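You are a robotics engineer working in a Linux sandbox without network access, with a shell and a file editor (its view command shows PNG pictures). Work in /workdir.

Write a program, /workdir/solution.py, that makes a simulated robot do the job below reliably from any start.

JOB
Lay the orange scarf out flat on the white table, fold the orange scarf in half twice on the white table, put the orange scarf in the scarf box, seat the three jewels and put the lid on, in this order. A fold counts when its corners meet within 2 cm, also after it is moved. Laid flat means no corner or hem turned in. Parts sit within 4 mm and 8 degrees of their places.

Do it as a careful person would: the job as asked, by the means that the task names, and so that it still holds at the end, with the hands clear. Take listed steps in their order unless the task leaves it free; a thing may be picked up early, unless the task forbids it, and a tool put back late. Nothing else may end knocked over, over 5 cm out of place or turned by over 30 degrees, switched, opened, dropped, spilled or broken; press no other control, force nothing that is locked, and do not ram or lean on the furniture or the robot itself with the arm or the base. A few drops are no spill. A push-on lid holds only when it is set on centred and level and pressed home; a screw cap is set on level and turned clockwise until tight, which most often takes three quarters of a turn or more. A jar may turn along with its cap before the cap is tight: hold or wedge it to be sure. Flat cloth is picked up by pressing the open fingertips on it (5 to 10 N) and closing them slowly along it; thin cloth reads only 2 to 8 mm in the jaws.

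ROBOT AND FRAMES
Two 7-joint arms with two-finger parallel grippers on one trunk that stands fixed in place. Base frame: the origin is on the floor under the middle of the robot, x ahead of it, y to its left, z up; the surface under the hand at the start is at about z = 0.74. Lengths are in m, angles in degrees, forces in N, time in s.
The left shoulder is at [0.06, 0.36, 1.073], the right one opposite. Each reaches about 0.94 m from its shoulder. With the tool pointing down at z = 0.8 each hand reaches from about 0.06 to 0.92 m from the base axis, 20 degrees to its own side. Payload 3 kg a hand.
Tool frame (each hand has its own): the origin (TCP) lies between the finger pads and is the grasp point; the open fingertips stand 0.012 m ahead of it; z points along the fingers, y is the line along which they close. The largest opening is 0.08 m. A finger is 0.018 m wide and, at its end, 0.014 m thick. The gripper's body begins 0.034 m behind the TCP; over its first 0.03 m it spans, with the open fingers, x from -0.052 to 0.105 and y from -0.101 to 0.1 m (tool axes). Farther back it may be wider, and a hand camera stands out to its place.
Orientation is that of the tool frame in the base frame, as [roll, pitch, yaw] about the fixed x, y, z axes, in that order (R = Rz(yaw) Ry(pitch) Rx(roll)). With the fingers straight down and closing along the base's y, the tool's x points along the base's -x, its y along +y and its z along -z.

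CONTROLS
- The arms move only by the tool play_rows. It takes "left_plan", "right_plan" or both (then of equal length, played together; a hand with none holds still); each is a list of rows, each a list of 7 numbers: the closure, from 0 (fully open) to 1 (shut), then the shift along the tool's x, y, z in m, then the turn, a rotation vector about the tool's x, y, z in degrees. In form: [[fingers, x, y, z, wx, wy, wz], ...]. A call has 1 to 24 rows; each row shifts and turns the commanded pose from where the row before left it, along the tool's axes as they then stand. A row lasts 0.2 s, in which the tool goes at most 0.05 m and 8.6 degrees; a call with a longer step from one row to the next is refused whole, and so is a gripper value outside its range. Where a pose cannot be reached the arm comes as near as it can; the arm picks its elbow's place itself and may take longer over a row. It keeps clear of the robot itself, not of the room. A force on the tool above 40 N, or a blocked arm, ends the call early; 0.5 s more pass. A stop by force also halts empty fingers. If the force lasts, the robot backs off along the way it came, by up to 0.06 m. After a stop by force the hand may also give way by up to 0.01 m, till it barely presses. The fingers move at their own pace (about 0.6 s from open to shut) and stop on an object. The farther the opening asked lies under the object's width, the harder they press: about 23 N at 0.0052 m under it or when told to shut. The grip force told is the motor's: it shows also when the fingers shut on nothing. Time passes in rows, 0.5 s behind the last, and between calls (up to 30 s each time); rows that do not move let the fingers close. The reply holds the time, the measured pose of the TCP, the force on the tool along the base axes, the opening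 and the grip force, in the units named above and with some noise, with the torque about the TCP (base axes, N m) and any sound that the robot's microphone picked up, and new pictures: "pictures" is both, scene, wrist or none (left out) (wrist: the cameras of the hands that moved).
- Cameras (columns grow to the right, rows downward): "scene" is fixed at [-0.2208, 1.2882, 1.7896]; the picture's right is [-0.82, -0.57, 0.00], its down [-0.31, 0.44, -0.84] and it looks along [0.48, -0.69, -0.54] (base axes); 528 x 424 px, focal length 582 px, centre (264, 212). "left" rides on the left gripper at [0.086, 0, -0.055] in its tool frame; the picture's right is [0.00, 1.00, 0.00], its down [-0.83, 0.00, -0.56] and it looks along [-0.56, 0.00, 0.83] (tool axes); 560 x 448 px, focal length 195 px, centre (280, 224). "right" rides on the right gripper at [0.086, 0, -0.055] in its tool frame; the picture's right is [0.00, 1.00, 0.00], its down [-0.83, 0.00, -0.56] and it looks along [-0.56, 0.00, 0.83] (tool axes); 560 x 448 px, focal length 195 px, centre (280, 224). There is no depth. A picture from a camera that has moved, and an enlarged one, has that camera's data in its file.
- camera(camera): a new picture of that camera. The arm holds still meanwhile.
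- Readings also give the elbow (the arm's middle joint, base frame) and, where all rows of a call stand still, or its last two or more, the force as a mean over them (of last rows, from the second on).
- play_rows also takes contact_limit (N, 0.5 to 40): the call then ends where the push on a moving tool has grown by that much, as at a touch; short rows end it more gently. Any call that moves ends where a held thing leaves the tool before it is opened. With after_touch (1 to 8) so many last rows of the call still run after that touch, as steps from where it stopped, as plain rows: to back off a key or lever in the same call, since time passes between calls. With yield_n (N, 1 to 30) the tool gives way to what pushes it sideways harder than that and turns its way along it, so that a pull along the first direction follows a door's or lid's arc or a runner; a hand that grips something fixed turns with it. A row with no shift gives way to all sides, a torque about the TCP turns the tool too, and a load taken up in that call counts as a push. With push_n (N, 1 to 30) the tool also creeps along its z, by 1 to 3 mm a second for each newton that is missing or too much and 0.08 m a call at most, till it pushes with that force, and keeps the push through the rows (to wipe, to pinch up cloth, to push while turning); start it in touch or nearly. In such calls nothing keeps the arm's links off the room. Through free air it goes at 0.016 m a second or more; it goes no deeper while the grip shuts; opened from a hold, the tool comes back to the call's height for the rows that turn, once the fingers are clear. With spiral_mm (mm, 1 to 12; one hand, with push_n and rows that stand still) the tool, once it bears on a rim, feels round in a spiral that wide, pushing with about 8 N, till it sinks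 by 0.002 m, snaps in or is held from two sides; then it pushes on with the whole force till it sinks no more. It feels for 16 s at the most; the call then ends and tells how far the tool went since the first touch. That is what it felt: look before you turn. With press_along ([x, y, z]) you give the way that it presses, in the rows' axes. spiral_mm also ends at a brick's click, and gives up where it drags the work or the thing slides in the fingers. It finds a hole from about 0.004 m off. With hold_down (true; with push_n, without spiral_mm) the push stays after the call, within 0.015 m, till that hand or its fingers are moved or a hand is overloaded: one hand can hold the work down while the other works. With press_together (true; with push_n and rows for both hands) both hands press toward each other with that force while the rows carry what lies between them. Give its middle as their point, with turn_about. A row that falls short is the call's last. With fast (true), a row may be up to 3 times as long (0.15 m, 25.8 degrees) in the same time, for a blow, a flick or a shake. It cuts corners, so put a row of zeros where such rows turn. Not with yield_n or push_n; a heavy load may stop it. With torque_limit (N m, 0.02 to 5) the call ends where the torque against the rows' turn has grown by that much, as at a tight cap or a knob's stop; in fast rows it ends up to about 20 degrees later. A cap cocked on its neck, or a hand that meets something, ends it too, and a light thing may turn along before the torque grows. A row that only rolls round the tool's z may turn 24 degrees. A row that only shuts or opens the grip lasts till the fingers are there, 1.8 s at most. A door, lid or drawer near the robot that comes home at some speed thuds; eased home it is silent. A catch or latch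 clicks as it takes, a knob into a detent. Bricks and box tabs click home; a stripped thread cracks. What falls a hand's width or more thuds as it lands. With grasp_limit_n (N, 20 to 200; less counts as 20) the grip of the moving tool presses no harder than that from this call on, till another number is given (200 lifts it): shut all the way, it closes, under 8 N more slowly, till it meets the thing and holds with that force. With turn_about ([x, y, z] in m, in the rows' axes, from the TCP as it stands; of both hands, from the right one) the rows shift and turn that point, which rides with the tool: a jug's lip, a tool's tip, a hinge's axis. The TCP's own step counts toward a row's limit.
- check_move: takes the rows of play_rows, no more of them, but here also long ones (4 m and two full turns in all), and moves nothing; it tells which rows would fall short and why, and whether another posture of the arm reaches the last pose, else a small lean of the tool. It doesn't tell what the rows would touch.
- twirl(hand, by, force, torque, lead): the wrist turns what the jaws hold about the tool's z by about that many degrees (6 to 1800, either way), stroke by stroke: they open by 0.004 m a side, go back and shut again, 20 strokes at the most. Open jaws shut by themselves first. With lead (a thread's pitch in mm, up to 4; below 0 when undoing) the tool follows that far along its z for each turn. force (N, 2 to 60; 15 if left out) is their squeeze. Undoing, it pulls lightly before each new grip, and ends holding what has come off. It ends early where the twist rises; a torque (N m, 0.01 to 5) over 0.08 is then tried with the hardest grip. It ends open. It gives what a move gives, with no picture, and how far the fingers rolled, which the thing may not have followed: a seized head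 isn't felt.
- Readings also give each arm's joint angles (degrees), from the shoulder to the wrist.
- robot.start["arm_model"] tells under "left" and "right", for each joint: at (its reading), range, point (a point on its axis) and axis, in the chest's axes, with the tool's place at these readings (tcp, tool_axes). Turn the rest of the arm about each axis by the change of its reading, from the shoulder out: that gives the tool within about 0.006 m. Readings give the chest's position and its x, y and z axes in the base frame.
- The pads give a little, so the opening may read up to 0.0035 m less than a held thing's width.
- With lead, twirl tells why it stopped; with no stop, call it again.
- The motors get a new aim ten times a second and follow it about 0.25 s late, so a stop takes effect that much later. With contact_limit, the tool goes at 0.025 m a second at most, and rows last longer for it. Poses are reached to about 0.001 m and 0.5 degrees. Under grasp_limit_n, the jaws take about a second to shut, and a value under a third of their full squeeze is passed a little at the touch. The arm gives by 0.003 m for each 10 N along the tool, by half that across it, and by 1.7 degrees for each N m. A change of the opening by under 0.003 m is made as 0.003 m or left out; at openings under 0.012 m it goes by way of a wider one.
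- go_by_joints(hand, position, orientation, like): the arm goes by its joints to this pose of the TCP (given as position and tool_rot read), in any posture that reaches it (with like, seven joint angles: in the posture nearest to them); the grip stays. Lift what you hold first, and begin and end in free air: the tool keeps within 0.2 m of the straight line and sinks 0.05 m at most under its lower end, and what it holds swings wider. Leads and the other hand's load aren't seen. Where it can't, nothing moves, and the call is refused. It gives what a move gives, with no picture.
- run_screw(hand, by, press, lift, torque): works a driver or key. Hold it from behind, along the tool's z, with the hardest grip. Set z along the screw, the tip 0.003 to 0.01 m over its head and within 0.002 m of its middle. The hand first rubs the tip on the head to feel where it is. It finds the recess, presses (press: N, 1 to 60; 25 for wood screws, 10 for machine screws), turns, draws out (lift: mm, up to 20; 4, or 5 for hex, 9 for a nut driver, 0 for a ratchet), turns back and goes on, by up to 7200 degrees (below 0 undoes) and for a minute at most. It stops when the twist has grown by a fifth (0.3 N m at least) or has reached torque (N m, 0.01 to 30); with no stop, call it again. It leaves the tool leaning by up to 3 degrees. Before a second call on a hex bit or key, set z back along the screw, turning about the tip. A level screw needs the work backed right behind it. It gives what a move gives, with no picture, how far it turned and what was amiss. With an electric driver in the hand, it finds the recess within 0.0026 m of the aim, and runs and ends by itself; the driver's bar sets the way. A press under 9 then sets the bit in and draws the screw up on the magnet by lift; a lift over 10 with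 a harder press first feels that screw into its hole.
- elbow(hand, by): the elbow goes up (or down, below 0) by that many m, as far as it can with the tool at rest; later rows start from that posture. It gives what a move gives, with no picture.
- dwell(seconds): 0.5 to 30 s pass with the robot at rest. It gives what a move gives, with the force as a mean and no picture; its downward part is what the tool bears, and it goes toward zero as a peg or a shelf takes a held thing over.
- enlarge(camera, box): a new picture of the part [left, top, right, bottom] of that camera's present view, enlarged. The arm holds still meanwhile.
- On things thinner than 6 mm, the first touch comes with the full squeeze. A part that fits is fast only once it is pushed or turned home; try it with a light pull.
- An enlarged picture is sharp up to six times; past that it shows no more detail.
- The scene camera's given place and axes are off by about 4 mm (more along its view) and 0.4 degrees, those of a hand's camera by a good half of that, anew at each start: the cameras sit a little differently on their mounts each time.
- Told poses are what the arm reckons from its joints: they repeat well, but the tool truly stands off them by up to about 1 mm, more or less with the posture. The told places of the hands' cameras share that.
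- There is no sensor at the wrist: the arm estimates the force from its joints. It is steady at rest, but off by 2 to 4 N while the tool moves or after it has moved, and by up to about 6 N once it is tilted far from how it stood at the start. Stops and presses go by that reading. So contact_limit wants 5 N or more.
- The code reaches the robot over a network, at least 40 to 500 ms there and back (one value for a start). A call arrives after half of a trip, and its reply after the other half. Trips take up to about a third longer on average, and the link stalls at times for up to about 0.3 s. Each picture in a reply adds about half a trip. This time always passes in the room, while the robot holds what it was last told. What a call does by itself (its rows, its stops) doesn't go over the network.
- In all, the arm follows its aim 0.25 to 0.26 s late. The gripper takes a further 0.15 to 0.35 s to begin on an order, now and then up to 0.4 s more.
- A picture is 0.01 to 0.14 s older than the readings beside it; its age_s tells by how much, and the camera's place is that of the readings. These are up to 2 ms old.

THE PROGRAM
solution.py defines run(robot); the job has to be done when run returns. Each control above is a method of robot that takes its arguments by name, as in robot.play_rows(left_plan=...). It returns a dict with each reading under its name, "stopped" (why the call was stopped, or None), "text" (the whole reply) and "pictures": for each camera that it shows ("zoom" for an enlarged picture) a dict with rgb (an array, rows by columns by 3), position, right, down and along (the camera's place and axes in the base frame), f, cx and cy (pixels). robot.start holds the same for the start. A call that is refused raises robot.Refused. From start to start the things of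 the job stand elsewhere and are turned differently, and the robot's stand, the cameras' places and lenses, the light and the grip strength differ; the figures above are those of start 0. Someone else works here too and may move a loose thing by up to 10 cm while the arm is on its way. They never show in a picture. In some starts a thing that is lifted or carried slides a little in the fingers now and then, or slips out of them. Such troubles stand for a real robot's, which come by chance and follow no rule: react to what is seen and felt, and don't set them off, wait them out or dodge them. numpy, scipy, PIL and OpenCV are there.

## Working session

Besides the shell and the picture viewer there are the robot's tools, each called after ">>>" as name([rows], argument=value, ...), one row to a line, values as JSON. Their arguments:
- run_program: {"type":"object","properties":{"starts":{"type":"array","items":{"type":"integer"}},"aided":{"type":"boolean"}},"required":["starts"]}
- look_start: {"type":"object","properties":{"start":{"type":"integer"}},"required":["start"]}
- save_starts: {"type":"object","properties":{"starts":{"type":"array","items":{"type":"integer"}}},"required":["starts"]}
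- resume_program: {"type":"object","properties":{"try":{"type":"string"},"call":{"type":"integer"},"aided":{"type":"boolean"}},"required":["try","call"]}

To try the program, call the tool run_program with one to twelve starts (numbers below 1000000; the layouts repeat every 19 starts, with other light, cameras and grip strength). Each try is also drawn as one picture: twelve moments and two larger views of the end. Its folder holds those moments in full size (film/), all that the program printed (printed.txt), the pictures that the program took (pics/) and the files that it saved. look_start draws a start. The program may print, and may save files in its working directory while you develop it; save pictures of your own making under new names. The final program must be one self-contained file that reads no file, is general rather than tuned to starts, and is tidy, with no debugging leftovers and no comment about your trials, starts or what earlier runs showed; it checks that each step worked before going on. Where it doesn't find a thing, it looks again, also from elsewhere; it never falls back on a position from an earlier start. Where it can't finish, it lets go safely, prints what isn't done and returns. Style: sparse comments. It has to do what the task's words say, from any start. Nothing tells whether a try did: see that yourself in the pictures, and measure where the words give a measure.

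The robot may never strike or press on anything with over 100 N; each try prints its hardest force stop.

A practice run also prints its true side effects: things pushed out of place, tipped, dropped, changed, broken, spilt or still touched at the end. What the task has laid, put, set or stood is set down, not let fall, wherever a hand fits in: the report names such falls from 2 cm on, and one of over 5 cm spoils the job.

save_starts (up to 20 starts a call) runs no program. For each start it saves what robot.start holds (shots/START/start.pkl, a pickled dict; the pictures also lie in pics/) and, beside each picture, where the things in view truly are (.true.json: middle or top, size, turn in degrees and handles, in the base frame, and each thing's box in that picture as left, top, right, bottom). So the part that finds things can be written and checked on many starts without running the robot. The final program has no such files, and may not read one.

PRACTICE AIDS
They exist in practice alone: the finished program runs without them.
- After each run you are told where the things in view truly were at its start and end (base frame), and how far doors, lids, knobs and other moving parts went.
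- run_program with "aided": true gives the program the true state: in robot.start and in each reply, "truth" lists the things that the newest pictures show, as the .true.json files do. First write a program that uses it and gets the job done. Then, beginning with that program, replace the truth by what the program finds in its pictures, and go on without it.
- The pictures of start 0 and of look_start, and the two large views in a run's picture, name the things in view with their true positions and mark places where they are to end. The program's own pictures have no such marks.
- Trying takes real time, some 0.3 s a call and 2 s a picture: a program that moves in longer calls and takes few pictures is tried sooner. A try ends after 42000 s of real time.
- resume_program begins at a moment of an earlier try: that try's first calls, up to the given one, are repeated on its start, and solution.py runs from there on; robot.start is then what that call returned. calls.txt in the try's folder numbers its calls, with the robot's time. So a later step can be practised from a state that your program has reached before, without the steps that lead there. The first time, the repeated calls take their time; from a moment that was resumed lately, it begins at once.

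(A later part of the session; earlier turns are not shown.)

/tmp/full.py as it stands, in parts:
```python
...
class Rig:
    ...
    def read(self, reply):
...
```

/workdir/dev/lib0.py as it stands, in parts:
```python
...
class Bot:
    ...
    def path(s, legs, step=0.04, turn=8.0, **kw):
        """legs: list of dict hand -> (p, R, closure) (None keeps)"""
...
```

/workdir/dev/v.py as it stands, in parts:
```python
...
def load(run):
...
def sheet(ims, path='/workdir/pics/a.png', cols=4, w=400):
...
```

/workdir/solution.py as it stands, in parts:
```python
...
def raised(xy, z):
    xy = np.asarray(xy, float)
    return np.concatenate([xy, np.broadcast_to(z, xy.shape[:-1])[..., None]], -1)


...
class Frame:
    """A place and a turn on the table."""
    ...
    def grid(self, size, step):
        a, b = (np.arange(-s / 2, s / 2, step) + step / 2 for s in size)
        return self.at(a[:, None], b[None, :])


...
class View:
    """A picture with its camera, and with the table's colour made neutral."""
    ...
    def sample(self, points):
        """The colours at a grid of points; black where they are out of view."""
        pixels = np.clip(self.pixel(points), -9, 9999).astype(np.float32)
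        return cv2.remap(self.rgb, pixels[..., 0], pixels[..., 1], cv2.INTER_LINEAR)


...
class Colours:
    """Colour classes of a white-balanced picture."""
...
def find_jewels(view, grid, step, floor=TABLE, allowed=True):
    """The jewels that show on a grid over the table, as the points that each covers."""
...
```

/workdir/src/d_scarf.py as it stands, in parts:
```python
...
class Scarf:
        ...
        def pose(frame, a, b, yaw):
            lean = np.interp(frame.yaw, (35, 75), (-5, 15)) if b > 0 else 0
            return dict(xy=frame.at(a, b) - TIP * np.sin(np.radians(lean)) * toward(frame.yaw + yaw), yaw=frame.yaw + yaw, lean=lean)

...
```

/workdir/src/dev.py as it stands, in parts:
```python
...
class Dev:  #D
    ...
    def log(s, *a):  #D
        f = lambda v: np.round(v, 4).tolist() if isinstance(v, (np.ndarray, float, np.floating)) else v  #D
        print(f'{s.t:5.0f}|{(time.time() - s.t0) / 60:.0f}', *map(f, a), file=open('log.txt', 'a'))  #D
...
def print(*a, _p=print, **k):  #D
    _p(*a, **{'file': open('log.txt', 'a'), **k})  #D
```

```bash
cd /workdir; grep -v "TEXT" runs/050_start151/log.txt | sed -n 1,32p | cut -c1-330; echo ...; awk -F'|' '$1>780 && $1<860' runs/050_start151/log.txt | grep -v TEXT | cut -c1-330
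```

```text
    6|0 survey 0.374 [0.638, -0.009] box [0.5672, 0.3082] 157.9894 ([0.566, 0.309, 0.763], 158.0, 0) lid [0.6504, -0.4593] -71.6003 ([0.647, -0.459, 0.761], -71.0, 0) {'ring': [0.467, -0.081], 'round brooch': [0.537, -0.261], 'square brooch': [0.453, -0.242]}
   19|1 calib right [0.6, -0.8, -2.7, 1.1, 0.6, -2.0, -0.3, -0.4, 648.7, -458.8, -71417.3] 0.0992 ([0.647, -0.459, 0.761], -71.0, 0)
   32|1 calib left [2.2, 0.1, -2.1, 1.9, -0.7, -4.6, -0.0, -0.1, 566.7, 308.9, 158222.6] 0.1701 ([0.566, 0.309, 0.763], 158.0, 0)
   36|1 work [0.6005, -0.0783] 0.3705
   38|1 close ring [0.4661, -0.0809] 0.0 ([0.466, -0.08, 0.752], 25.0, 0)
   43|2 grip ring 0.0275 [0.4666, -0.0811, 0.7652, -62.3003, 0.1, -0.2] ([0.466, -0.08, 0.752], 25.0, 0)
   54|2 set down ring [0.4505, 0.5135]
   59|2 close round brooch [0.532, -0.2608] 45.0 ([0.532, -0.261, 0.749], 111.0, 0)
   66|2 grip round brooch 0.0365 [0.532, -0.2611, 0.7599, -67.8, 0.0, 0.2] ([0.532, -0.261, 0.749], 111.0, 0)
Trying again: stopped in row 21 (left hand): the held thing left the tool; the commanded pose is now the measured one.
   73|3 TROUBLE stopped in row 21 (left hand): the held thing left the tool; the commanded pose is now the measured one ['run', 'fold_and_pack', 'clear_with_left', 'move', 'set_down', 'carry', 'play'] {'left': [0.527, 0.558, 0.818, -67.7, 0.1, 0.1], 'right': [0.361, -0.6, 1.05, 0.1, -0.1, 0.1]} {'left': 0.0, 'right': 0.08}
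   85|3 survey 0.3705 [0.638, -0.009] box [0.5661, 0.3088] 158.233 ([0.566, 0.309, 0.763], 158.0, 0) lid [0.6485, -0.4582] -71.4785 ([0.647, -0.459, 0.761], -71.0, 0) {'square brooch': [0.45, -0.242], 'round brooch': [0.528, 0.549], 'ring': [0.451, 0.513]}
   91|3 swing left [-30, 6, 73, 89, -6, 88, 43] [0, -13, 1, 136, 0, 56, 2]
   96|4 close square brooch [0.4485, -0.2414] 23.9624 ([0.449, -0.241, 0.749], -67.0, 0)
  103|4 grip square brooch 0.0272 [0.4486, -0.2413, 0.7591, -65.8007, -0.1, 0.4] ([0.449, -0.241, 0.749], -66.0, 0)
Trying again: stopped in row 1 (left hand): the held thing left the tool; the commanded pose is now the measured one.
  105|4 TROUBLE stopped in row 1 (left hand): the held thing left the tool; the commanded pose is now the measured one ['run', 'fold_and_pack', 'clear_with_left', 'move', 'set_down', 'carry', 'play'] {'left': [0.451, -0.231, 0.822, -65.8, 0.0, 0.4], 'right': [0.361, -0.6, 1.05, 0.1, -0.1, 0.1]} {'left': 0.0, 'right': 0.08}
  120|4 survey 0.3705 [0.638, -0.009] box [0.5672, 0.3084] 158.2277 ([0.566, 0.309, 0.763], 158.0, 0) lid [0.6486, -0.4586] -71.4329 ([0.647, -0.459, 0.761], -71.0, 0) {'square brooch': [0.455, -0.249], 'round brooch': [0.529, 0.549]}
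  127|5 close square brooch [0.4534, -0.2498] 26.5651 ([0.454, -0.249, 0.749], -64.0, 0)
  134|5 grip square brooch 0.0272 [0.4537, -0.2494, 0.7595, -63.5, -0.1, 0.0] ([0.454, -0.249, 0.749], -64.0, 0)
  145|5 set down square brooch [0.4505, 0.4985]
  148|6 watch 0.199 sides [217, 127, 245, 97] miss [0, 11, 31, 3] -8 bl 5 18 10 15 T [[.577,.056,.741],[.673,.013,.741],[.588,-.11,.766],[.572,-.019,.774]] 0.18 d [82,92,105,110,151,168]
  148|6 tip [0.598, 0.055] -41.3549
  160|7 pinched {'left': 0.0022} T [[.59,.08,.766],[.677,.013,.741],[.588,-.11,.766],[.569,-.018,.772]] 0.18 d [94,100,112,116,153,190]
  172|9 survey 0.3705 [0.638, -0.009] box [0.567, 0.3103] 158.0297 ([0.566, 0.309, 0.763], 158.0, 0) lid [0.6481, -0.4586] -71.4483 ([0.647, -0.459, 0.761], -71.0, 0) {'round brooch': [0.529, 0.549], 'square brooch': [0.451, 0.499]}
  178|9 swing right [-25, -28, -12, 149, -7, 58, -32] [-37, -27, -1, 150, 0, 57, -37]
  192|11 trail [0.506, -0.1558] 59.2692 0.2436 T [[.724,.214,.832],[.587,.069,.741],[.504,-.156,.741],[.591,.084,.741]] 0.32 d [15,207,219,239,255,439]
  192|11 hem 1 89.0608 [[42, 41, 28, 21], [47, 44, 32, 23]] [0.52, -0.094]
  204|13 pinched {'right': 0.0022} T [[.724,.213,.833],[.587,.069,.741],[.487,-.124,.744],[.591,.084,.741]] 0.31 d [15,206,217,219,232,421]
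  209|14 taut 0.39 0.44 0.4359 {'left': 0.0026, 'right': 0.0022}
  220|15 apex [0.631, -0.1048] 45.9007 0.28 177.7167 0.3718 T [[.485,-.072,.742],[.604,-.122,.75],[.414,-.338,.745],[.617,-.088,.741]] 0.42 d [37,129,132,275,287,322]
  235|17 pinched {'left': 0.008} T [[.496,-.062,.742],[.611,-.111,.763],[.428,-.341,.757],[.604,-.105,.752]] 0.41 d [14,116,126,287,293,294]
...
  781|74 in [0.4995, 0.3023, 0.7918] T [[.485,.303,.818],[.49,.297,.814],[.49,.298,.811],[.5,.297,.793]] 0.24 d [3,8,9,20,23,29]
  790|74 swing left [141, 19, -132, 161, -3, 8, -53] [1, -13, 1, 136, 0, 56, 2]
  791|75 packed 31499 0 [-0.0925, -0.1145] [0.0895, 0.0805] [174, 173, 181, 175] [4, 2, 0, 2] T [[.455,.291,.751],[.465,.285,.754],[.458,.29,.746],[.48,.294,.746]] 0.26 d [5,11,12,19,22,25]
  796|75 touch {'left': np.float64(4.4)} [3.3]
  800|75 wiped left 1 [0.4, -0.3, 1.1]
  803|76 packed 31556 0 [-0.0935, -0.1145] [0.0895, 0.0805] [174, 173, 181, 176] [5, 1, 0, 4] T [[.455,.291,.751],[.465,.285,.754],[.458,.29,.746],[.48,.294,.746]] 0.26 d [5,11,12,19,22,25]
  803|76 TROUBLE the ring was not found ['run', 'seat', 'bring_to_left'] {'left': [0.567, 0.308, 1.0, -22.3, -0.1, 0.0], 'right': [0.362, -0.599, 1.051, 0.2, -0.1, -0.1]} {'left': 0.0797, 'right': 0.08}
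  816|76 survey 0.3705 [0.638, -0.009] box [0.5669, 0.3082] 158.2292 ([0.566, 0.309, 0.763], 158.0, 0) lid [0.6486, -0.459] -71.6216 ([0.647, -0.459, 0.761], -71.0, 0) {'round brooch': [0.529, 0.549], 'ring': [0.448, 0.471]}
  821|76 box [0.5666, 0.3087] 158.2112 ([0.566, 0.309, 0.763], 158.0, 0)
  825|76 close ring [0.4489, 0.4711] -37.875 ([0.451, 0.514, 0.752], 25.0, 0)
  828|77 TROUBLE the fingers met something above the ring ['run', 'seat', 'take_jewel', 'grip'] {'left': [0.449, 0.471, 0.776, 0.8, 0.2, 0.0], 'right': [0.361, -0.597, 1.049, -0.2, 0.0, 0.0]} {'left': 0.0445, 'right': 0.08}
  840|77 survey 0.3705 [0.638, -0.009] box [0.5663, 0.3085] 158.2411 ([0.566, 0.309, 0.763], 158.0, 0) lid [0.6483, -0.4586] -71.4456 ([0.647, -0.459, 0.761], -71.0, 0) {'round brooch': [0.528, 0.549], 'ring': [0.448, 0.47]}
  846|77 box [0.5665, 0.3087] 158.1956 ([0.566, 0.309, 0.763], 158.0, 0)
  850|77 close ring [0.449, 0.4711] -38.047 ([0.452, 0.515, 0.752], 25.0, 0)
  853|78 TROUBLE the fingers met something above the ring ['run', 'seat', 'take_jewel', 'grip'] {'left': [0.449, 0.471, 0.776, 0.5, 0.0, 0.1], 'right': [0.362, -0.599, 1.05, -0.2, 0.0, 0.0]} {'left': 0.0445, 'right': 0.08}
```

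```bash
cd /workdir; awk -F'|' '$1>630 && $1<925' runs/050_start153/log.txt | grep -v "survey\|Trying" | cut -c1-260; cat dev/v.py dev/tag.py
```

```text
  632|60 packed 31268 0 [-0.0845, -0.1205] [0.0965, 0.0565] [178, 172, 177, 175] [6, 2, 0, 1] T [[.581,.3,.747],[.59,.298,.749],[.584,.295,.745],[.586,.305,.746]] 0.26 d [6,7,7,8,9,10]
  638|61 touch {'left': np.float64(2.2)} [3.3]
  642|62 wiped left 1 [-0.2, 0.2, -0.8]
  644|62 packed 31252 0 [-0.0845, -0.1205] [0.0965, 0.0565] [177, 172, 176, 175] [6, 2, 0, 2] T [[.582,.3,.747],[.59,.298,.749],[.584,.295,.745],[.586,.305,.746]] 0.26 d [5,6,7,8,8,10]
  646|62 box [0.7145, 0.3749] 262.3696 ([0.716, 0.376, 0.763], -98.0, 0)
  648|62 close ring [0.4463, 0.4781] 0.0 ([0.447, 0.479, 0.752], 22.0, 0)
  654|63 grip ring 0.0255 [0.446, 0.4787, 0.7647, 1.9003, -0.1, -0.2] ([0.447, 0.479, 0.752], 24.0, 0)
  658|63    TEXT ['stopped in row 6 (left hand): the held thing left the tool; the commanded pose is now the measured one']
  658|63 TROUBLE stopped in row 6 (left hand): the held thing left the tool; the commanded pose is now the measured one ['run', 'seat', 'insert', 'carry', 'play'] {'left': [0.652, 0.452, 0.827, -3.0, -0.1, -0.2], 'right': [0.361, -0.6, 1.052, 0.2, -0.2, -0.1]}
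  674|64 box [0.7144, 0.3752] 262.3682 ([0.716, 0.376, 0.763], -98.0, 0)
  676|64 close ring [0.5395, 0.4144] 26.5651 ([0.542, 0.415, 0.753], -154.0, 89)
  681|64 grip ring 0.0323 [0.5389, 0.4144, 0.7648, -8.1005, -0.3, 0.1] ([0.541, 0.415, 0.753], -154.0, 89)
  681|64 TROUBLE the ring was missed ['run', 'seat', 'take_jewel', 'grip'] {'left': [0.539, 0.414, 0.765, -8.101, -0.3, 0.1], 'right': [0.36, -0.599, 1.05, 0.1, 0.0, 0.1]} {'left': 0.0323, 'right': 0.08}
  699|65 box [0.7145, 0.3752] 262.3688 ([0.716, 0.376, 0.763], -98.0, 0)
  701|65 close ring [0.5393, 0.4135] 26.5651 ([0.541, 0.415, 0.753], -154.0, 89)
  706|66 grip ring 0.0323 [0.5394, 0.4132, 0.7646, -8.3003, -0.2, 0.1] ([0.541, 0.413, 0.753], -153.0, 90)
  706|66 TROUBLE the ring was missed ['run', 'seat', 'take_jewel', 'grip'] {'left': [0.539, 0.413, 0.765, -8.3, -0.2, 0.1], 'right': [0.36, -0.6, 1.051, -0.1, 0.0, 0.0]} {'left': 0.0323, 'right': 0.08}
  722|66 box [0.7147, 0.3754] 262.3857 ([0.716, 0.376, 0.763], -98.0, 0)
  724|66 close ring [0.539, 0.412] 26.5651 ([0.541, 0.413, 0.753], -155.0, 89)
  731|67 grip ring 0.0321 [0.5389, 0.411, 0.7656, -8.9007, 0.1, -0.4] ([0.54, 0.411, 0.753], -156.0, 89)
  731|67 TROUBLE the ring was missed ['run', 'seat', 'take_jewel', 'grip'] {'left': [0.539, 0.411, 0.766, -8.901, 0.1, -0.4], 'right': [0.361, -0.599, 1.051, -0.1, 0.0, 0.0]} {'left': 0.0321, 'right': 0.08}
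  749|68 swing left [-66, -29, 83, 87, 29, 95, 19] [0, -13, 1, 136, 0, 56, 2]
  751|68 box [0.7148, 0.3748] 262.4114 ([0.716, 0.376, 0.763], -98.0, 0)
  752|68 close ring [0.5383, 0.41] 26.5651 ([0.54, 0.411, 0.753], -156.0, 89)
  758|68 grip ring 0.0319 [0.5388, 0.4101, 0.765, -8.901, -0.2, 0.3] ([0.54, 0.41, 0.753], -155.0, 89)
  759|68    TEXT ['stopped in row 4 (left hand): the held thing left the tool; the commanded pose is now the measured one']
  759|68 TROUBLE stopped in row 4 (left hand): the held thing left the tool; the commanded pose is now the measured one ['run', 'seat', 'take_jewel', 'grip', 'play'] {'left': [0.539, 0.41, 0.827, -8.901, -0.2, 0.3], 'right': [0.361, -0.6, 1.05, -0.1, 0.0, 0.0]
  776|69 box [0.7152, 0.3751] 262.4131 ([0.716, 0.376, 0.763], -97.0, 0)
  778|69 close ring [0.54, 0.3464] 15.9458 ([0.543, 0.347, 0.753], -162.0, 91)
  783|69 grip ring 0.0319 [0.5399, 0.3471, 0.7651, -16.5, 0.0, 0.1] ([0.543, 0.347, 0.753], -162.0, 91)
  784|70    TEXT ['stopped in row 4 (left hand): the held thing left the tool; the commanded pose is now the measured one']
  784|70 TROUBLE stopped in row 4 (left hand): the held thing left the tool; the commanded pose is now the measured one ['run', 'seat', 'take_jewel', 'grip', 'play'] {'left': [0.54, 0.346, 0.827, -16.5, 0.0, 0.1], 'right': [0.361, -0.6, 1.05, -0.1, 0.0, 0.0]} 
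  800|70 box [0.7148, 0.375] 262.3991 ([0.716, 0.376, 0.763], -97.0, 0)
  803|70 close ring [0.5196, 0.3402] 14.0362 ([0.521, 0.341, 0.753], -169.0, 91)
  808|70 grip ring 0.0315 [0.519, 0.3399, 0.7643, -17.8, 0.0, 0.0] ([0.52, 0.34, 0.753], -168.0, 91)
  816|71 insert ring [0.8309, 0.4281] [0.8315, 0.4276, 0.7866, -7.4, 0.2, 0.0] 0.0074 ([0.832, 0.428, 0.775], -158.0, 90) ([0.716, 0.375, 0.763], -98.0, 0)
  833|76    TEXT ['the left tool went since the first touch: [0.0022, 0.002, -0.0025]']
  833|76 spiral ring [0.8339, 0.4294, 0.784, -7.599, 0.3, 0.2] 0.01 ([0.833, 0.43, 0.776], 175.0, 89) ([0.717, 0.378, 0.763], -98.0, 0)
  842|76 pressed ring 0.0093 ([0.834, 0.43, 0.776], 175.0, 89) ([0.717, 0.378, 0.763], -98.0, 0)
  842|76 TROUBLE the ring is not seated ['run', 'seat'] {'left': [0.832, 0.431, 0.815, -7.1, 0.0, -0.0], 'right': [0.36, -0.6, 1.05, -0.1, 0.0, 0.0]} {'left': 0.0027, 'right': 0.08}
  859|77 close ring [0.8312, 0.4297] -11.3098 ([0.834, 0.43, 0.776], 175.0, 89)
  866|78 grip ring 0.0234 [0.8316, 0.4299, 0.7848, -9.9, 0.2, 0.0] ([0.834, 0.43, 0.776], 166.0, 92)
  876|78 set down ring [0.4465, 0.4775]
  879|79 box [0.7159, 0.3775] 261.6203 ([0.717, 0.378, 0.763], -98.0, 0)
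  881|79 close ring [0.4484, 0.4766] -9.4622 ([0.449, 0.477, 0.753], 174.0, 89)
  887|79 grip ring 0.0234 [0.4489, 0.4774, 0.7653, 1.8, 0.0, -0.2] ([0.45, 0.478, 0.753], -175.0, 88)
  895|80 insert ring [0.8327, 0.429] [0.8325, 0.4299, 0.7872, -8.2, -0.1, 0.0] 0.0068 ([0.834, 0.43, 0.776], 175.0, 89) ([0.717, 0.378, 0.763], -98.0, 0)
  912|84    TEXT ['the left tool went since the first touch: [0.0014, -0.0024, -0.0003]']
  912|84 spiral ring [0.834, 0.427, 0.7869, -8.1, 0.4, 0.0] 0.0071 ([0.835, 0.427, 0.776], 175.0, 89) ([0.718, 0.377, 0.763], -99.0, 0)
  920|84 pressed ring 0.0088 ([0.836, 0.427, 0.776], 174.0, 89) ([0.718, 0.377, 0.763], -99.0, 0)
  920|84 TROUBLE the ring is not seated ['run', 'seat'] {'left': [0.833, 0.426, 0.817, -8.098, -0.3, -0.4], 'right': [0.361, -0.6, 1.051, -0.1, 0.0, 0.0]} {'left': 0.0029, 'right': 0.08}
import sys, pickle, glob, numpy as np, cv2
def load(run):
    out=[]
    try: f=open(f'/workdir/runs/{run}/log.pkl','rb')
    except FileNotFoundError: return out
    while True:
        try: out.append(pickle.load(f))
        except Exception: break
        if out[-1]['pic']['rgb'].ndim<3: out[-1]['pic']['rgb']=cv2.imdecode(out[-1]['pic']['rgb'],1)
    return out
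def sheet(ims, path='/workdir/pics/a.png', cols=4, w=400):
    tiles=[]
    for im,txt in ims:
        im=np.ascontiguousarray(np.clip(im,0,255).astype(np.uint8))
        s=min(w/im.shape[1], w*0.8/im.shape[0]); im=cv2.resize(im,(int(im.shape[1]*s),int(im.shape[0]*s)),interpolation=cv2.INTER_AREA)
        t=np.zeros((int(w*0.8),w,3),np.uint8); t[:im.shape[0],:im.shape[1]]=im
        cv2.putText(t,txt,(3,14),0,0.45,(0,0,0),3); cv2.putText(t,txt,(3,14),0,0.45,(0,255,0),1); tiles.append(t)
    cols=min(cols,len(tiles))
    while len(tiles)%cols: tiles.append(np.zeros_like(tiles[0]))
    cv2.imwrite(path,np.vstack([np.hstack(tiles[i:i+cols]) for i in range(0,len(tiles),cols)])[...,::-1])
if __name__=='__main__':
    # usage: v.py [cols=4] [w=400] run:idx,idx | run:tag | run (list)
    ims=[];kw={}
    for a in sys.argv[1:]:
        if '=' in a: k,v=a.split('='); kw[k]=int(v) if v.isdigit() else v; continue
        run,_,sel=a.partition(':')
        r,s=run.split('_'); P=load(f'{r}_start{s}')
        if not sel: print(run,' '.join(f"{i}:{p['tag']}@{p['t']:.0f}" for i,p in enumerate(P))); continue
        for x in sel.split(','):
            if x.lstrip('-').isdigit(): idx=[int(x)%len(P)]
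            elif '..' in x: a0,b0=x.split('..'); idx=range(int(a0),min(int(b0)+1,len(P)))
            else: idx=[i for i,p in enumerate(P) if p['tag']==x]
            ims+=[(P[i]['pic']['rgb'],f"{s}:{i} {P[i]['tag']} {P[i]['hand'][0]} {P[i]['t']:.0f}") for i in idx]
    if ims: sheet(ims,**kw)
# tag.py run starts regex [offset,offset] : the pictures taken just before log lines that match
import sys,re,glob
sys.path[:0]=['/workdir/dev']; from v import load,sheet
run,starts,pat=sys.argv[1:4]; kw=dict(a.split('=') for a in sys.argv[4:]); offs=[int(o) for o in kw.pop('o','0').split(',')]; top=int(kw.pop('n',99)); ims=[]
for d in sorted(glob.glob(f'/workdir/runs/{run}_start*'),key=lambda d:int(d.split('start')[-1])):
    k=d.split('start')[-1]
    if starts!='all' and k not in starts.split(','): continue
    P=load(d.split('/')[-1]); n=0
    for l in open(d+'/log.txt'):
        if re.search(pat,l) and n<top:
            n+=1; t=float(l.split('|')[0]); i=max(j for j,p in enumerate(P) if p['t']<=t+.6)
            ims+=[(P[i+o]['pic']['rgb'],f"{k}:{i+o} {P[i+o]['tag']} {P[i+o]['t']:.0f}") for o in offs if i+o<len(P)]
sheet(ims,**{k:int(v) for k,v in kw.items()})
```

```bash
cd /workdir; python3 dev/v.py 050_151 | cut -c1-900; python3 dev/v.py 050_153 | cut -c1-1500
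```

```text
050_151 0:survey@2 1:survey@2 2:survey@6 3:measure@13 4:measure@16 5:measure@19 6:measure@26 7:measure@29 8:measure@32 9:choose_work_area@36 10:close_look@38 11:close_look@59 12:survey@82 13:survey@82 14:survey@85 15:close_look@96 16:survey@117 17:survey@117 18:survey@120 19:close_look@127 20:outline@148 21:pinch@160 22:survey@170 23:survey@172 24:outline@192 25:pinch@204 26:outline@220 27:pinch@235 28:outline@240 29:pinch@252 30:outline@274 31:pinch@287 32:survey@296 33:survey@298 34:outline@321 35:pinch@336 36:outline@352 37:pinch@366 38:outline@398 39:outline@447 40:outline@463 41:grip_overhang@484 42:grip_overhang@484 43:outline@508 44:outline@574 45:outline@590 46:grip_overhang@610 47:grip_overhang@610 48:far_corner@615 49:far_corner@615 50:far_corner@618 51:far_corner@618 52:fold@620 53:fold@620 54:outline@631 55:outline@658 56:outline@680 57:grip_overhang@701 58:grip_overhang@701 
050_153 0:survey@3 1:survey@3 2:survey@6 3:measure@14 4:measure@17 5:measure@19 6:measure@26 7:measure@30 8:measure@33 9:choose_work_area@36 10:close_look@38 11:close_look@58 12:outline@75 13:pinch@88 14:survey@97 15:survey@100 16:measure@105 17:survey@118 18:survey@121 19:measure@125 20:survey@137 21:survey@140 22:measure@144 23:outline@181 24:pinch@195 25:outline@218 26:pinch@227 27:outline@255 28:outline@304 29:outline@319 30:grip_overhang@339 31:grip_overhang@339 32:outline@367 33:outline@417 34:outline@432 35:grip_overhang@450 36:grip_overhang@450 37:far_corner@455 38:far_corner@455 39:far_corner@457 40:far_corner@457 41:fold@460 42:fold@460 43:outline@471 44:outline@500 45:outline@522 46:grip_overhang@542 47:grip_overhang@542 48:far_corner@547 49:far_corner@547 50:far_corner@549 51:far_corner@549 52:fold@552 53:fold@552 54:outline@563 55:outline@576 56:measure@578 57:outline@594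 58:grip_overhang@609 59:pack@618 60:pack@623 61:measure@632 62:measure@644 63:measure@646 64:close_look@648 65:survey@666 66:survey@666 67:survey@669 68:measure@674 69:close_look@676 70:survey@690 71:survey@690 72:survey@694 73:measure@699 74:close_look@701 75:survey@714 76:survey@714 77:survey@718 78:measure@722 79:close_look@724 80:survey@740 81:survey@740 82:survey@743 83:measure@751 84:close_look@752 85:survey@768 86:survey@768 87:survey@772 88:measure@776 89:close_look@778 90:survey@794 91:survey@794 92:survey@796 93:measure@800 94:close_look@803 95:insert@816 96:insert@833 97:press_home@84
```

```bash
cd /workdir; python3 - <<'EOF'
import sys; sys.path[:0]=['/workdir/dev']
from v import load,sheet
P=load('050_start151'); Q=load('050_start153')
a=[i for i,p in enumerate(P) if p['t']>805][:5]; print(a,[P[i]['tag'] for i in a])
ims=[(P[i]['pic']['rgb'],f'151:{i} {P[i]["tag"]}') for i in (12,16,a[0],a[4])]+[(Q[i]['pic']['rgb'],f'153:{i} {Q[i]["tag"]}') for i in (64,69,94,95,96,97,101,103)]
sheet(ims,cols=4,w=450)
EOF
```

```text
[74, 75, 76, 77, 78] ['survey', 'survey', 'survey', 'measure', 'close_look']
```

View /workdir/pics/a.png

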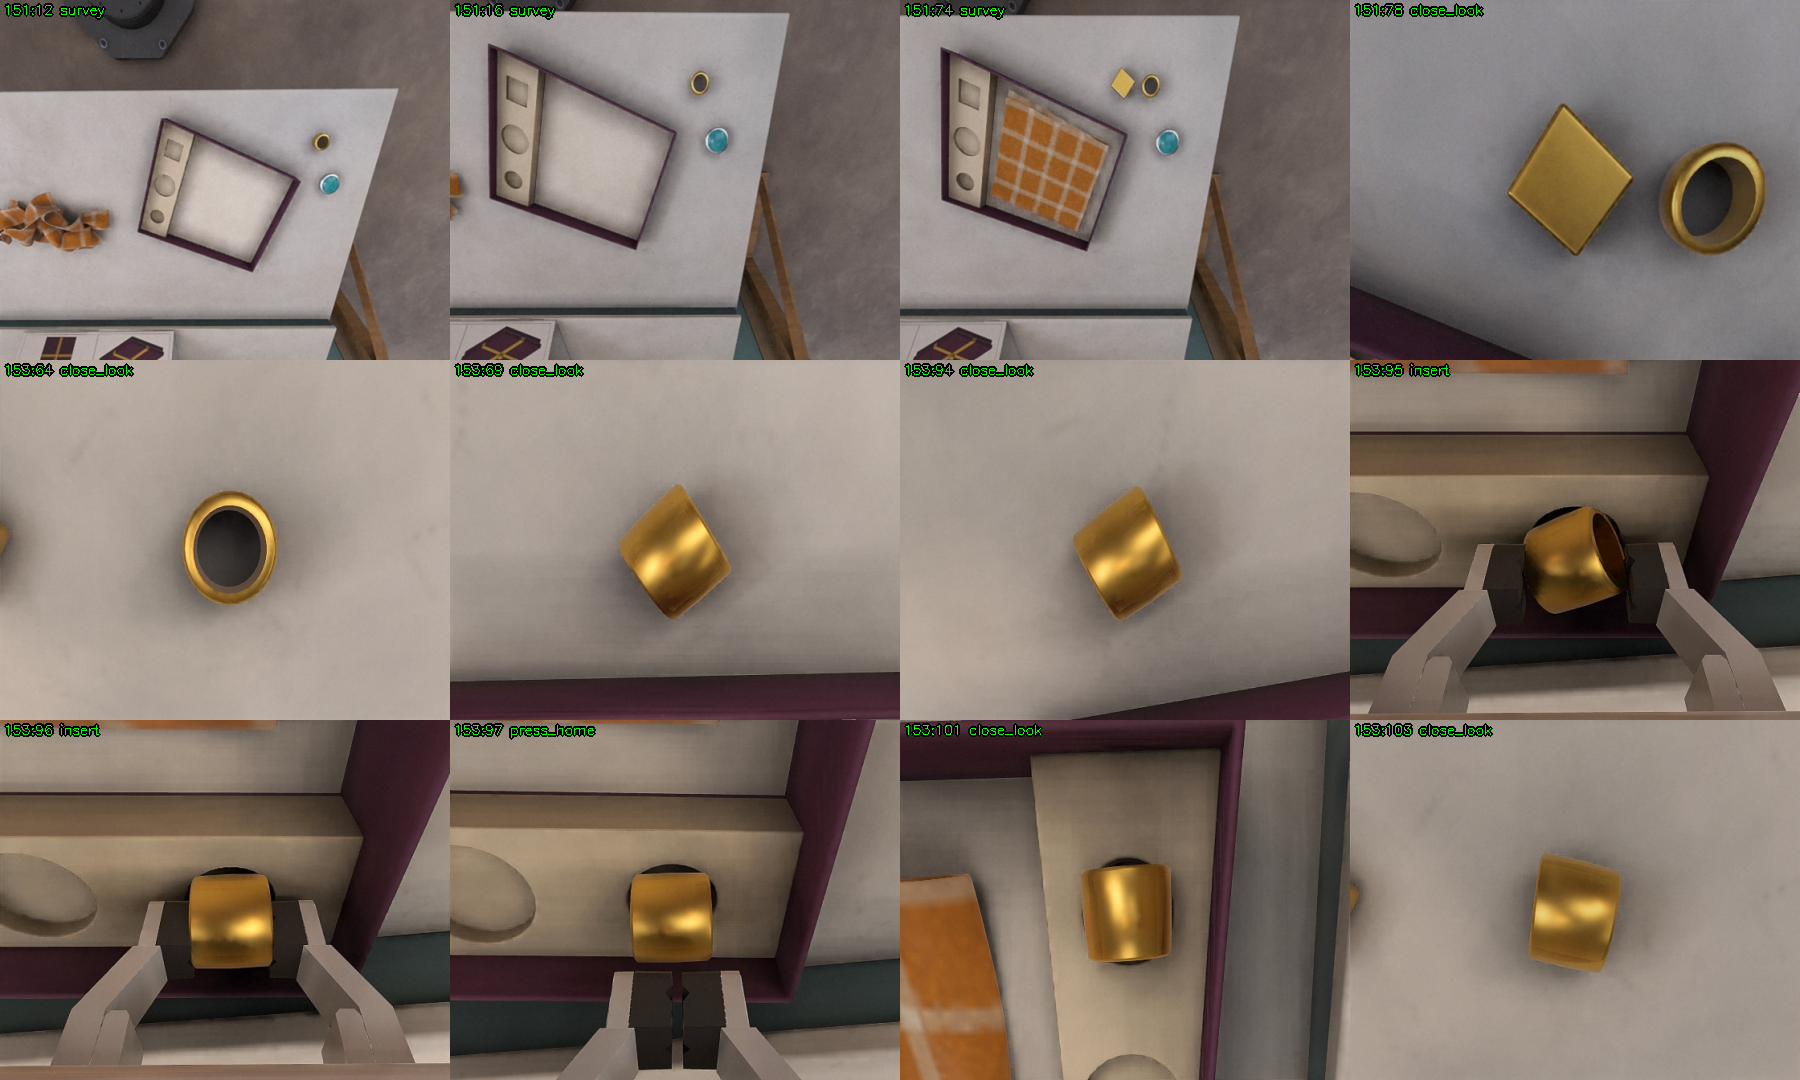

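```bash
cd /workdir; cat > dev/slips.py <<'EOF'
import re,glob,collections
n=collections.Counter(); tries=0
for d in sorted(glob.glob('/workdir/runs/0[2-9]*_start*')):
    try: L=open(d+'/log.txt').read().split('\n')
    except FileNotFoundError: continue
    last=None; any_=False
    for i,l in enumerate(L):
        m=re.search(r'\|\d+ grip (ring|round brooch|square brooch|lid) .*\(\[([^\]]*)\], \S+, (\S+)\)',l)
        if m: last=m[1]; p=eval(m[2]); t0=m[3]; any_=True; n['grip '+last]+=1
        if 'TROUBLE' in l and ('left the tool' in l or 'something slipped' in l) and re.search('grip\'|carry|lower',l) and last and last!='lid' and t0 in('0','1'):
            nxt=[x for x in L[i:] if f' close {last} ' in x]
            m2=re.search(r'\(\[([^\]]*)\], \S+, (\S+)\)',nxt[0]) if nxt else None
            hand=re.search(r'\((left|right) hand',l); pose=eval(re.search(r"'%s': (\[.*?\])"%(hand[1] if hand else 'left'),l)[1])
            n['slip '+last]+=1
            print(d[-12:].replace('start',''),last[:6],re.findall(r"'(grip|carry|lower)'",l)[-1],pose[:3],'->',m2 and m2[1],'tilt',m2 and m2[2])
    tries+=any_
print(tries,n)
EOF
python3 dev/slips.py
```

```text
/026_51 round  carry [0.498, 0.506, 0.822] -> None tilt None
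/026_55 round  carry [0.505, 0.023, 0.821] -> 0.499, -0.016, 0.749 tilt 0
/032_58 square grip [0.428, 0.007, 0.821] -> 0.429, 0.007, 0.749 tilt 0
/032_62 ring carry [0.494, 0.197, 0.827] -> 0.493, 0.14, 0.752 tilt 0
/032_66 square grip [0.647, 0.022, 0.821] -> 0.646, 0.024, 0.749 tilt 0
/034_76 square grip [0.57, 0.005, 0.822] -> 0.571, 0.005, 0.749 tilt 0
/034_76 square grip [0.57, 0.004, 0.81] -> 0.571, 0.006, 0.749 tilt 0
/034_78 round  grip [0.491, -0.311, 0.822] -> 0.492, -0.311, 0.749 tilt 0
/034_78 square grip [0.464, -0.428, 0.822] -> 0.461, -0.434, 0.749 tilt 0
/039_81 ring carry [0.489, 0.178, 0.827] -> None tilt None
/039_82 round  grip [0.578, -0.145, 0.822] -> None tilt None
/039_85 ring grip [0.508, 0.12, 0.826] -> None tilt None
040_101 ring carry [0.475, 0.334, 0.826] -> None tilt None
/040_94 ring grip [0.466, -0.079, 0.827] -> 0.467, -0.08, 0.752 tilt 0
/040_94 square grip [0.449, -0.24, 0.817] -> 0.449, -0.241, 0.749 tilt 0
/040_94 square carry [0.506, 0.061, 0.822] -> 0.495, 0.0, 0.749 tilt 0
/040_96 ring grip [0.416, 0.143, 0.827] -> 0.412, 0.143, 0.752 tilt 0
041_118 square carry [0.482, 0.123, 0.823] -> 0.5, 0.06, 0.749 tilt 0
041_118 square lower [0.45, 0.404, 0.784] -> None tilt None
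041_122 square carry [0.55, -0.091, 0.823] -> 0.536, -0.152, 0.749 tilt 0
041_122 square carry [0.624, 0.138, 0.822] -> 0.604, 0.079, 0.749 tilt 0
041_123 square carry [0.687, 0.231, 0.82] -> 0.662, 0.175, 0.749 tilt 0
047_128 round  carry [0.54, -0.128, 0.821] -> 0.524, -0.187, 0.749 tilt 0
047_135 square grip [0.464, -0.426, 0.822] -> 0.463, -0.43, 0.749 tilt 0
048_143 square carry [0.514, -0.046, 0.822] -> 0.508, -0.07, 0.749 tilt 0
048_147 square carry [0.494, 0.547, 0.822] -> 0.493, 0.545, 0.749 tilt 0
048_147 round  carry [0.672, 0.422, 0.821] -> 0.658, 0.369, 0.756 tilt 3
050_142 round  lower [0.52, -0.001, 0.775] -> 0.518, -0.009, 0.749 tilt 0
050_142 round  carry [0.589, 0.121, 0.822] -> 0.556, 0.063, 0.749 tilt 0
050_145 ring carry [0.58, 0.067, 0.826] -> 0.54, 0.019, 0.752 tilt 0
050_148 round  carry [0.524, 0.169, 0.823] -> 0.522, 0.123, 0.749 tilt 0
050_151 round  carry [0.527, 0.558, 0.818] -> None tilt None
050_151 square carry [0.451, -0.231, 0.822] -> 0.454, -0.249, 0.749 tilt 0
050_153 ring carry [0.652, 0.452, 0.827] -> 0.542, 0.415, 0.753 tilt 89
050_154 ring lower [0.446, 0.475, 0.78] -> 0.445, 0.476, 0.752 tilt 0
050_154 round  grip [0.52, -0.004, 0.822] -> 0.523, -0.002, 0.749 tilt 0
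050_154 round  carry [0.557, 0.179, 0.822] -> 0.546, 0.12, 0.749 tilt 0
050_154 square grip [0.464, -0.426, 0.822] -> 0.462, -0.428, 0.749 tilt 0
050_155 ring carry [0.565, 0.108, 0.827] -> 0.597, 0.039, 0.752 tilt 180
050_155 round  carry [0.597, -0.172, 0.821] -> 0.596, -0.174, 0.749 tilt 0
109 Counter({'grip ring': 211, 'grip lid': 165, 'grip square brooch': 140, 'grip round brooch': 123, 'slip square brooch': 17, 'slip round brooch': 13, 'slip ring': 10})
```

```bash
cd /workdir; python3 - <<'EOF'
import sys; sys.path[:0]=['/workdir/dev','/workdir']
from v import load,sheet
import solution as S, numpy as np, cv2
P=load('050_start151'); ims=[]
for i in (12,16,18,74):
    p=P[i]; v=S.View(p['pic'],p['white'],p['mount']); grid=S.Frame((.451,.513)).grid((.09,.09),.0015)
    rgb=v.sample(S.raised(grid,.756)); c=S.Colours(rgb)
    f=S.find_jewels(v,grid,.0015); print(i,p['pose']['left'][:3].round(2),{k:(x.mean(0).round(3),len(x)*.0015**2*1e4) for k,x in f.items()},c.gold.sum(),c.orange.sum(),c.red.sum())
    m=np.stack([c.red|c.pink,c.gold,c.orange],-1)*255
    ims+=[(cv2.resize(rgb,None,fx=5,fy=5),str(i)),(cv2.resize(m.astype(np.uint8),None,fx=5,fy=5,interpolation=0),'')]
sheet(ims,cols=4,w=300)
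EOF
```

```text
12 [0.5  0.33 1.25] {'ring': (array([0.45 , 0.513]), 5.895)} 141 0 0
16 [0.58 0.47 1.2 ] {} 36 0 0
18 [0.58 0.   1.2 ] {} 0 0 0
74 [0.58 0.47 1.2 ] {'ring': (array([0.452, 0.513]), 4.86)} 223 0 0
```

View /workdir/pics/a.png

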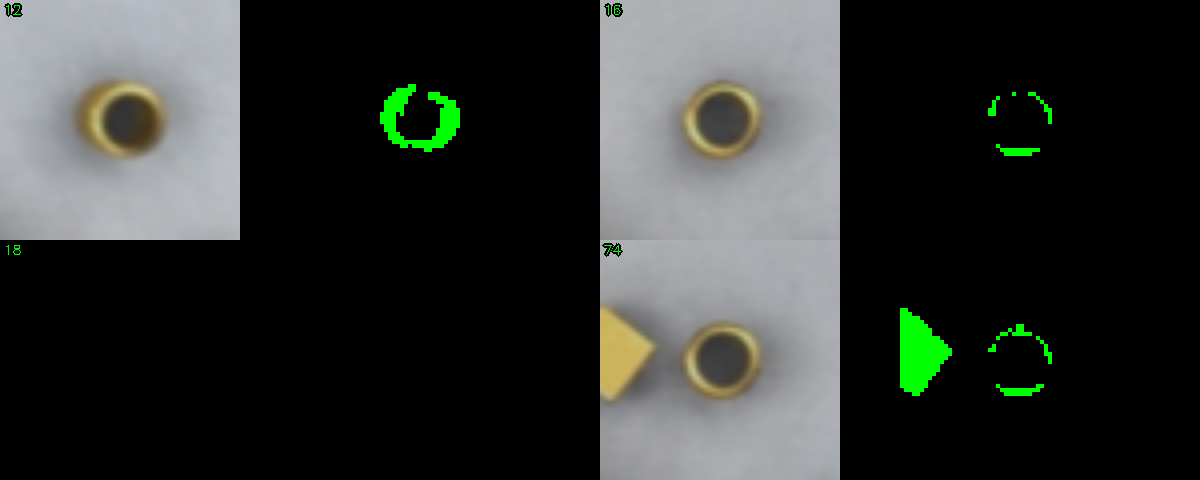

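```bash
cd /workdir; cat > dev/z4.py <<'EOF'
# z4.py runs: per try, the far-left (top) corner through the stages and the end offsets with heights
import sys,re,glob,numpy as np,pickle
def C(l):
    m=re.search(r' T (\[\[.*?\]\])',l); return np.array(eval(m.group(1))) if m else None
out=[]
for run in sys.argv[1].split(','):
  for d in sorted(glob.glob(f'/workdir/runs/{run}_start*'),key=lambda d:int(d.split('start')[-1])):
    L=open(d+'/log.txt').read().split('\n')
    w=[i for i,l in enumerate(L) if ' way ' in l]
    if not w: continue
    i=w[-1]; way=float(L[i].split(' way ')[1].split()[0])
    pk=[l for l in L[i:] if ' packed ' in l and C(l) is not None]
    if not pk: continue
    pl=[j for j in range(i) if ' placed ' in L[j]]
    flat=[C(l) for l in L[:pl[-2]] if ' watch ' in l][-1]; m=flat[:,:2].mean(0)
    order=[int(np.argmax((flat[:,:2]-m)@k)) for k in ((1,-1),(-1,-1),(-1,1),(1,1))]
    ws=[l for l in L[pl[-1]:i] if ' watch ' in l]; w1=[l for l in L[pl[-2]:pl[-1]] if ' watch ' in l]
    Z=lambda l:'/'.join('%d'%round((z-.74)*1000) for z in C(l)[order][:,2])
    a=np.radians(way-45); A=np.array([[np.cos(a),np.sin(a),0],[-np.sin(a),np.cos(a),0],[0,0,1]]); p=C(pk[-1])[order]@A.T*1000; p-=p[0]
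    f=C(w1[1])[order]*1000; oh=[l.split('overhang ')[1] for l in L[:pl[-2]] if ' overhang ' in l][-1]
    D=np.linalg.norm(p[:,None]-p[None],axis=-1); out.append((run,d[-3:],p))
    print(run,d[-3:],'idx',order[3],'f1',Z(w1[1]),'dx R %.0f L %.0f dy R %.0f L %.0f'%(f[1,0]-f[0,0],f[2,0]-f[3,0],f[1,1]-f[0,1],f[2,1]-f[3,1]),'oh',(np.array(eval(oh))*1000).round().astype(int),'f2',Z(ws[0]),Z(ws[1]),'box',Z(pk[0]),Z(pk[-1]),'| %.0f'%D.max(),np.unravel_index(D.argmax(),(4,4))[0]+1,np.unravel_index(D.argmax(),(4,4))[1]+1,'xy %.0f'%np.linalg.norm(p[:,None,:2]-p[None,:,:2],axis=-1).max())
pickle.dump(out,open('/tmp/z4.pkl','wb'))
EOF
python3 dev/z4.py 047,048,050
```

```text
047 127 idx 3 f1 1/2/3/2 dx R -4 L 0 dy R 1 L 5 oh [22 20] f2 1/2/5/6 1/2/4/6 box 5/6/10/11 5/6/10/11 | 12 1 4 xy 10
047 128 idx 3 f1 1/2/3/2 dx R -8 L 2 dy R 0 L 4 oh [20 18] f2 1/2/2/8 1/2/2/8 box 5/7/11/14 5/6/9/13 | 12 2 4 xy 10
047 131 idx 1 f1 1/7/9/5 dx R -7 L 1 dy R 8 L 0 oh [18 22] f2 1/3/2/6 1/3/2/5 box 5/8/7/15 5/9/9/13 | 22 1 4 xy 21
047 134 idx 3 f1 1/8/1/1 dx R -7 L -2 dy R 4 L 6 oh [18 18] f2 1/4/6/6 1/4/6/6 box 11/18/18/14 5/9/11/10 | 16 1 4 xy 15
047 135 idx 1 f1 1/5/5/0 dx R -3 L 10 dy R -1 L 18 oh [22 18] f2 1/5/6/15 1/5/5/18 box 5/9/9/23 5/9/9/23 | 24 1 4 xy 16
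047 136 idx 3 f1 1/4/7/1 dx R -5 L 1 dy R -2 L 7 oh [16 20] f2 1/3/3/11 1/3/3/11 box 5/7/8/16 5/7/8/16 | 19 1 4 xy 16
047 137 idx 0 f1 8/7/3/1 dx R -12 L -2 dy R -4 L 0 oh [20 18] f2 7/5/8/12 7/5/8/12 box 10/9/10/18 10/9/10/18 | 15 2 4 xy 12
047 138 idx 1 f1 1/2/11/9 dx R -1 L 2 dy R 4 L 1 oh [20 22] f2 1/2/4/6 1/2/2/5 box 5/6/8/10 5/6/8/10 | 15 1 4 xy 14
048 140 idx 1 f1 1/2/10/10 dx R -8 L 3 dy R 1 L -1 oh [18 20] f2 1/2/2/3 1/2/2/3 box 5/6/6/8 5/6/6/8 | 10 1 2 xy 10
048 141 idx 3 f1 1/2/3/3 dx R -11 L 4 dy R 3 L -1 oh [20 20] f2 1/2/8/8 1/2/7/8 box 5/6/12/12 5/6/12/12 | 15 1 4 xy 13
048 143 idx 3 f1 1/3/7/8 dx R -10 L -7 dy R 3 L 3 oh [18 22] f2 1/2/1/3 1/2/1/2 box 5/7/9/11 5/7/9/11 | 12 1 4 xy 11
048 144 idx 1 f1 1/1/7/1 dx R -2 L 12 dy R -6 L 1 oh [18 24] f2 1/1/9/8 1/1/5/8 box 5/6/11/15 5/6/10/16 | 14 1 4 xy 12
048 145 idx 2 f1 1/2/5/1 dx R 0 L -1 dy R 0 L 2 oh [12 24] f2 1/2/3/9 1/2/3/8 box 5/6/7/17 5/6/7/17 | 21 1 4 xy 17
048 146 idx 3 f1 1/2/5/4 dx R -4 L 2 dy R 0 L 2 oh [20 20] f2 1/2/2/4 1/2/2/4 box 5/6/9/10 5/6/9/10 | 10 1 4 xy 9
048 147 idx 1 f1 2/3/3/1 dx R -4 L -2 dy R 3 L 3 oh [12 20] f2 2/3/4/14 2/2/4/14 box 6/6/8/23 6/6/8/22 | 20 1 4 xy 11
048 148 idx 1 f1 1/1/10/1 dx R -4 L 11 dy R -5 L 8 oh [14 22] f2 1/1/6/13 1/1/6/11 box 5/5/11/20 5/5/11/19 | 17 2 4 xy 9
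048 149 idx 1 f1 1/2/2/1 dx R -2 L 9 dy R 0 L 0 oh [18 22] f2 1/2/2/5 1/2/2/5 box 5/6/6/11 5/6/6/11 | 13 1 4 xy 11
048 150 idx 1 f1 1/6/6/4 dx R 1 L 0 dy R 5 L 2 oh [22 22] f2 1/3/3/5 1/3/3/5 box 5/7/8/9 5/8/7/9 | 10 2 3 xy 10
050 139 idx 1 f1 1/2/14/4 dx R 0 L -1 dy R 1 L 4 oh [14 20] f2 1/2/1/5 1/2/1/4 box 5/6/6/9 5/6/6/9 | 11 1 4 xy 10
050 142 idx 3 f1 1/2/5/1 dx R -6 L 0 dy R 8 L 5 oh [20 22] f2 1/2/5/10 1/2/5/10 box 5/7/13/16 5/6/9/14 | 17 2 4 xy 15
050 144 idx 1 f1 4/9/3/1 dx R -3 L 4 dy R 4 L 3 oh [20 22] f2 4/9/12/16 4/7/10/16 box 7/11/14/21 7/11/14/21 | 19 1 4 xy 14
050 145 idx 3 f1 1/3/10/3 dx R -14 L 6 dy R -5 L -1 oh [18 20] f2 1/1/1/18 1/1/1/18 box 5/5/7/24 5/5/7/23 | 23 1 4 xy 15
050 147 idx 1 f1 2/3/7/1 dx R -4 L 9 dy R 3 L -1 oh [14 18] f2 2/3/7/15 2/2/2/12 box 6/6/7/16 6/6/7/16 | 15 1 4 xy 11
050 148 idx 3 f1 4/8/3/1 dx R -2 L 4 dy R 3 L 3 oh [16 18] f2 3/4/5/12 3/4/5/12 box 6/8/10/17 6/8/10/17 | 16 1 4 xy 14
050 151 idx 1 f1 3/2/3/1 dx R -13 L 0 dy R 20 L 6 oh [18 22] f2 1/1/3/8 1/1/3/8 box 6/6/11/14 6/6/11/14 | 26 2 3 xy 25
050 152 idx 1 f1 2/5/7/6 dx R -5 L -1 dy R 2 L 1 oh [20 20] f2 2/3/4/6 2/3/4/5 box 8/10/11/13 7/10/11/13 | 12 1 4 xy 10
050 153 idx 1 f1 1/2/7/5 dx R -7 L 2 dy R 0 L 1 oh [18 20] f2 1/2/3/5 1/2/3/4 box 5/6/7/9 5/6/7/9 | 10 1 2 xy 10
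050 154 idx 1 f1 3/3/13/1 dx R -10 L 3 dy R -3 L 2 oh [16 20] f2 2/2/3/14 2/2/3/13 box 5/6/7/18 5/6/7/18 | 17 1 4 xy 12
050 155 idx 1 f1 1/2/1/3 dx R -4 L 6 dy R 1 L 0 oh [18 20] f2 1/2/9/8 1/2/9/8 box 5/6/15/13 5/6/15/13 | 12 1 4 xy 9
050 156 idx 1 f1 2/5/5/6 dx R -5 L 12 dy R -3 L 4 oh [14 20] f2 1/1/3/5 1/1/4/5 box 5/5/10/10 5/5/10/10 | 17 1 4 xy 16
```

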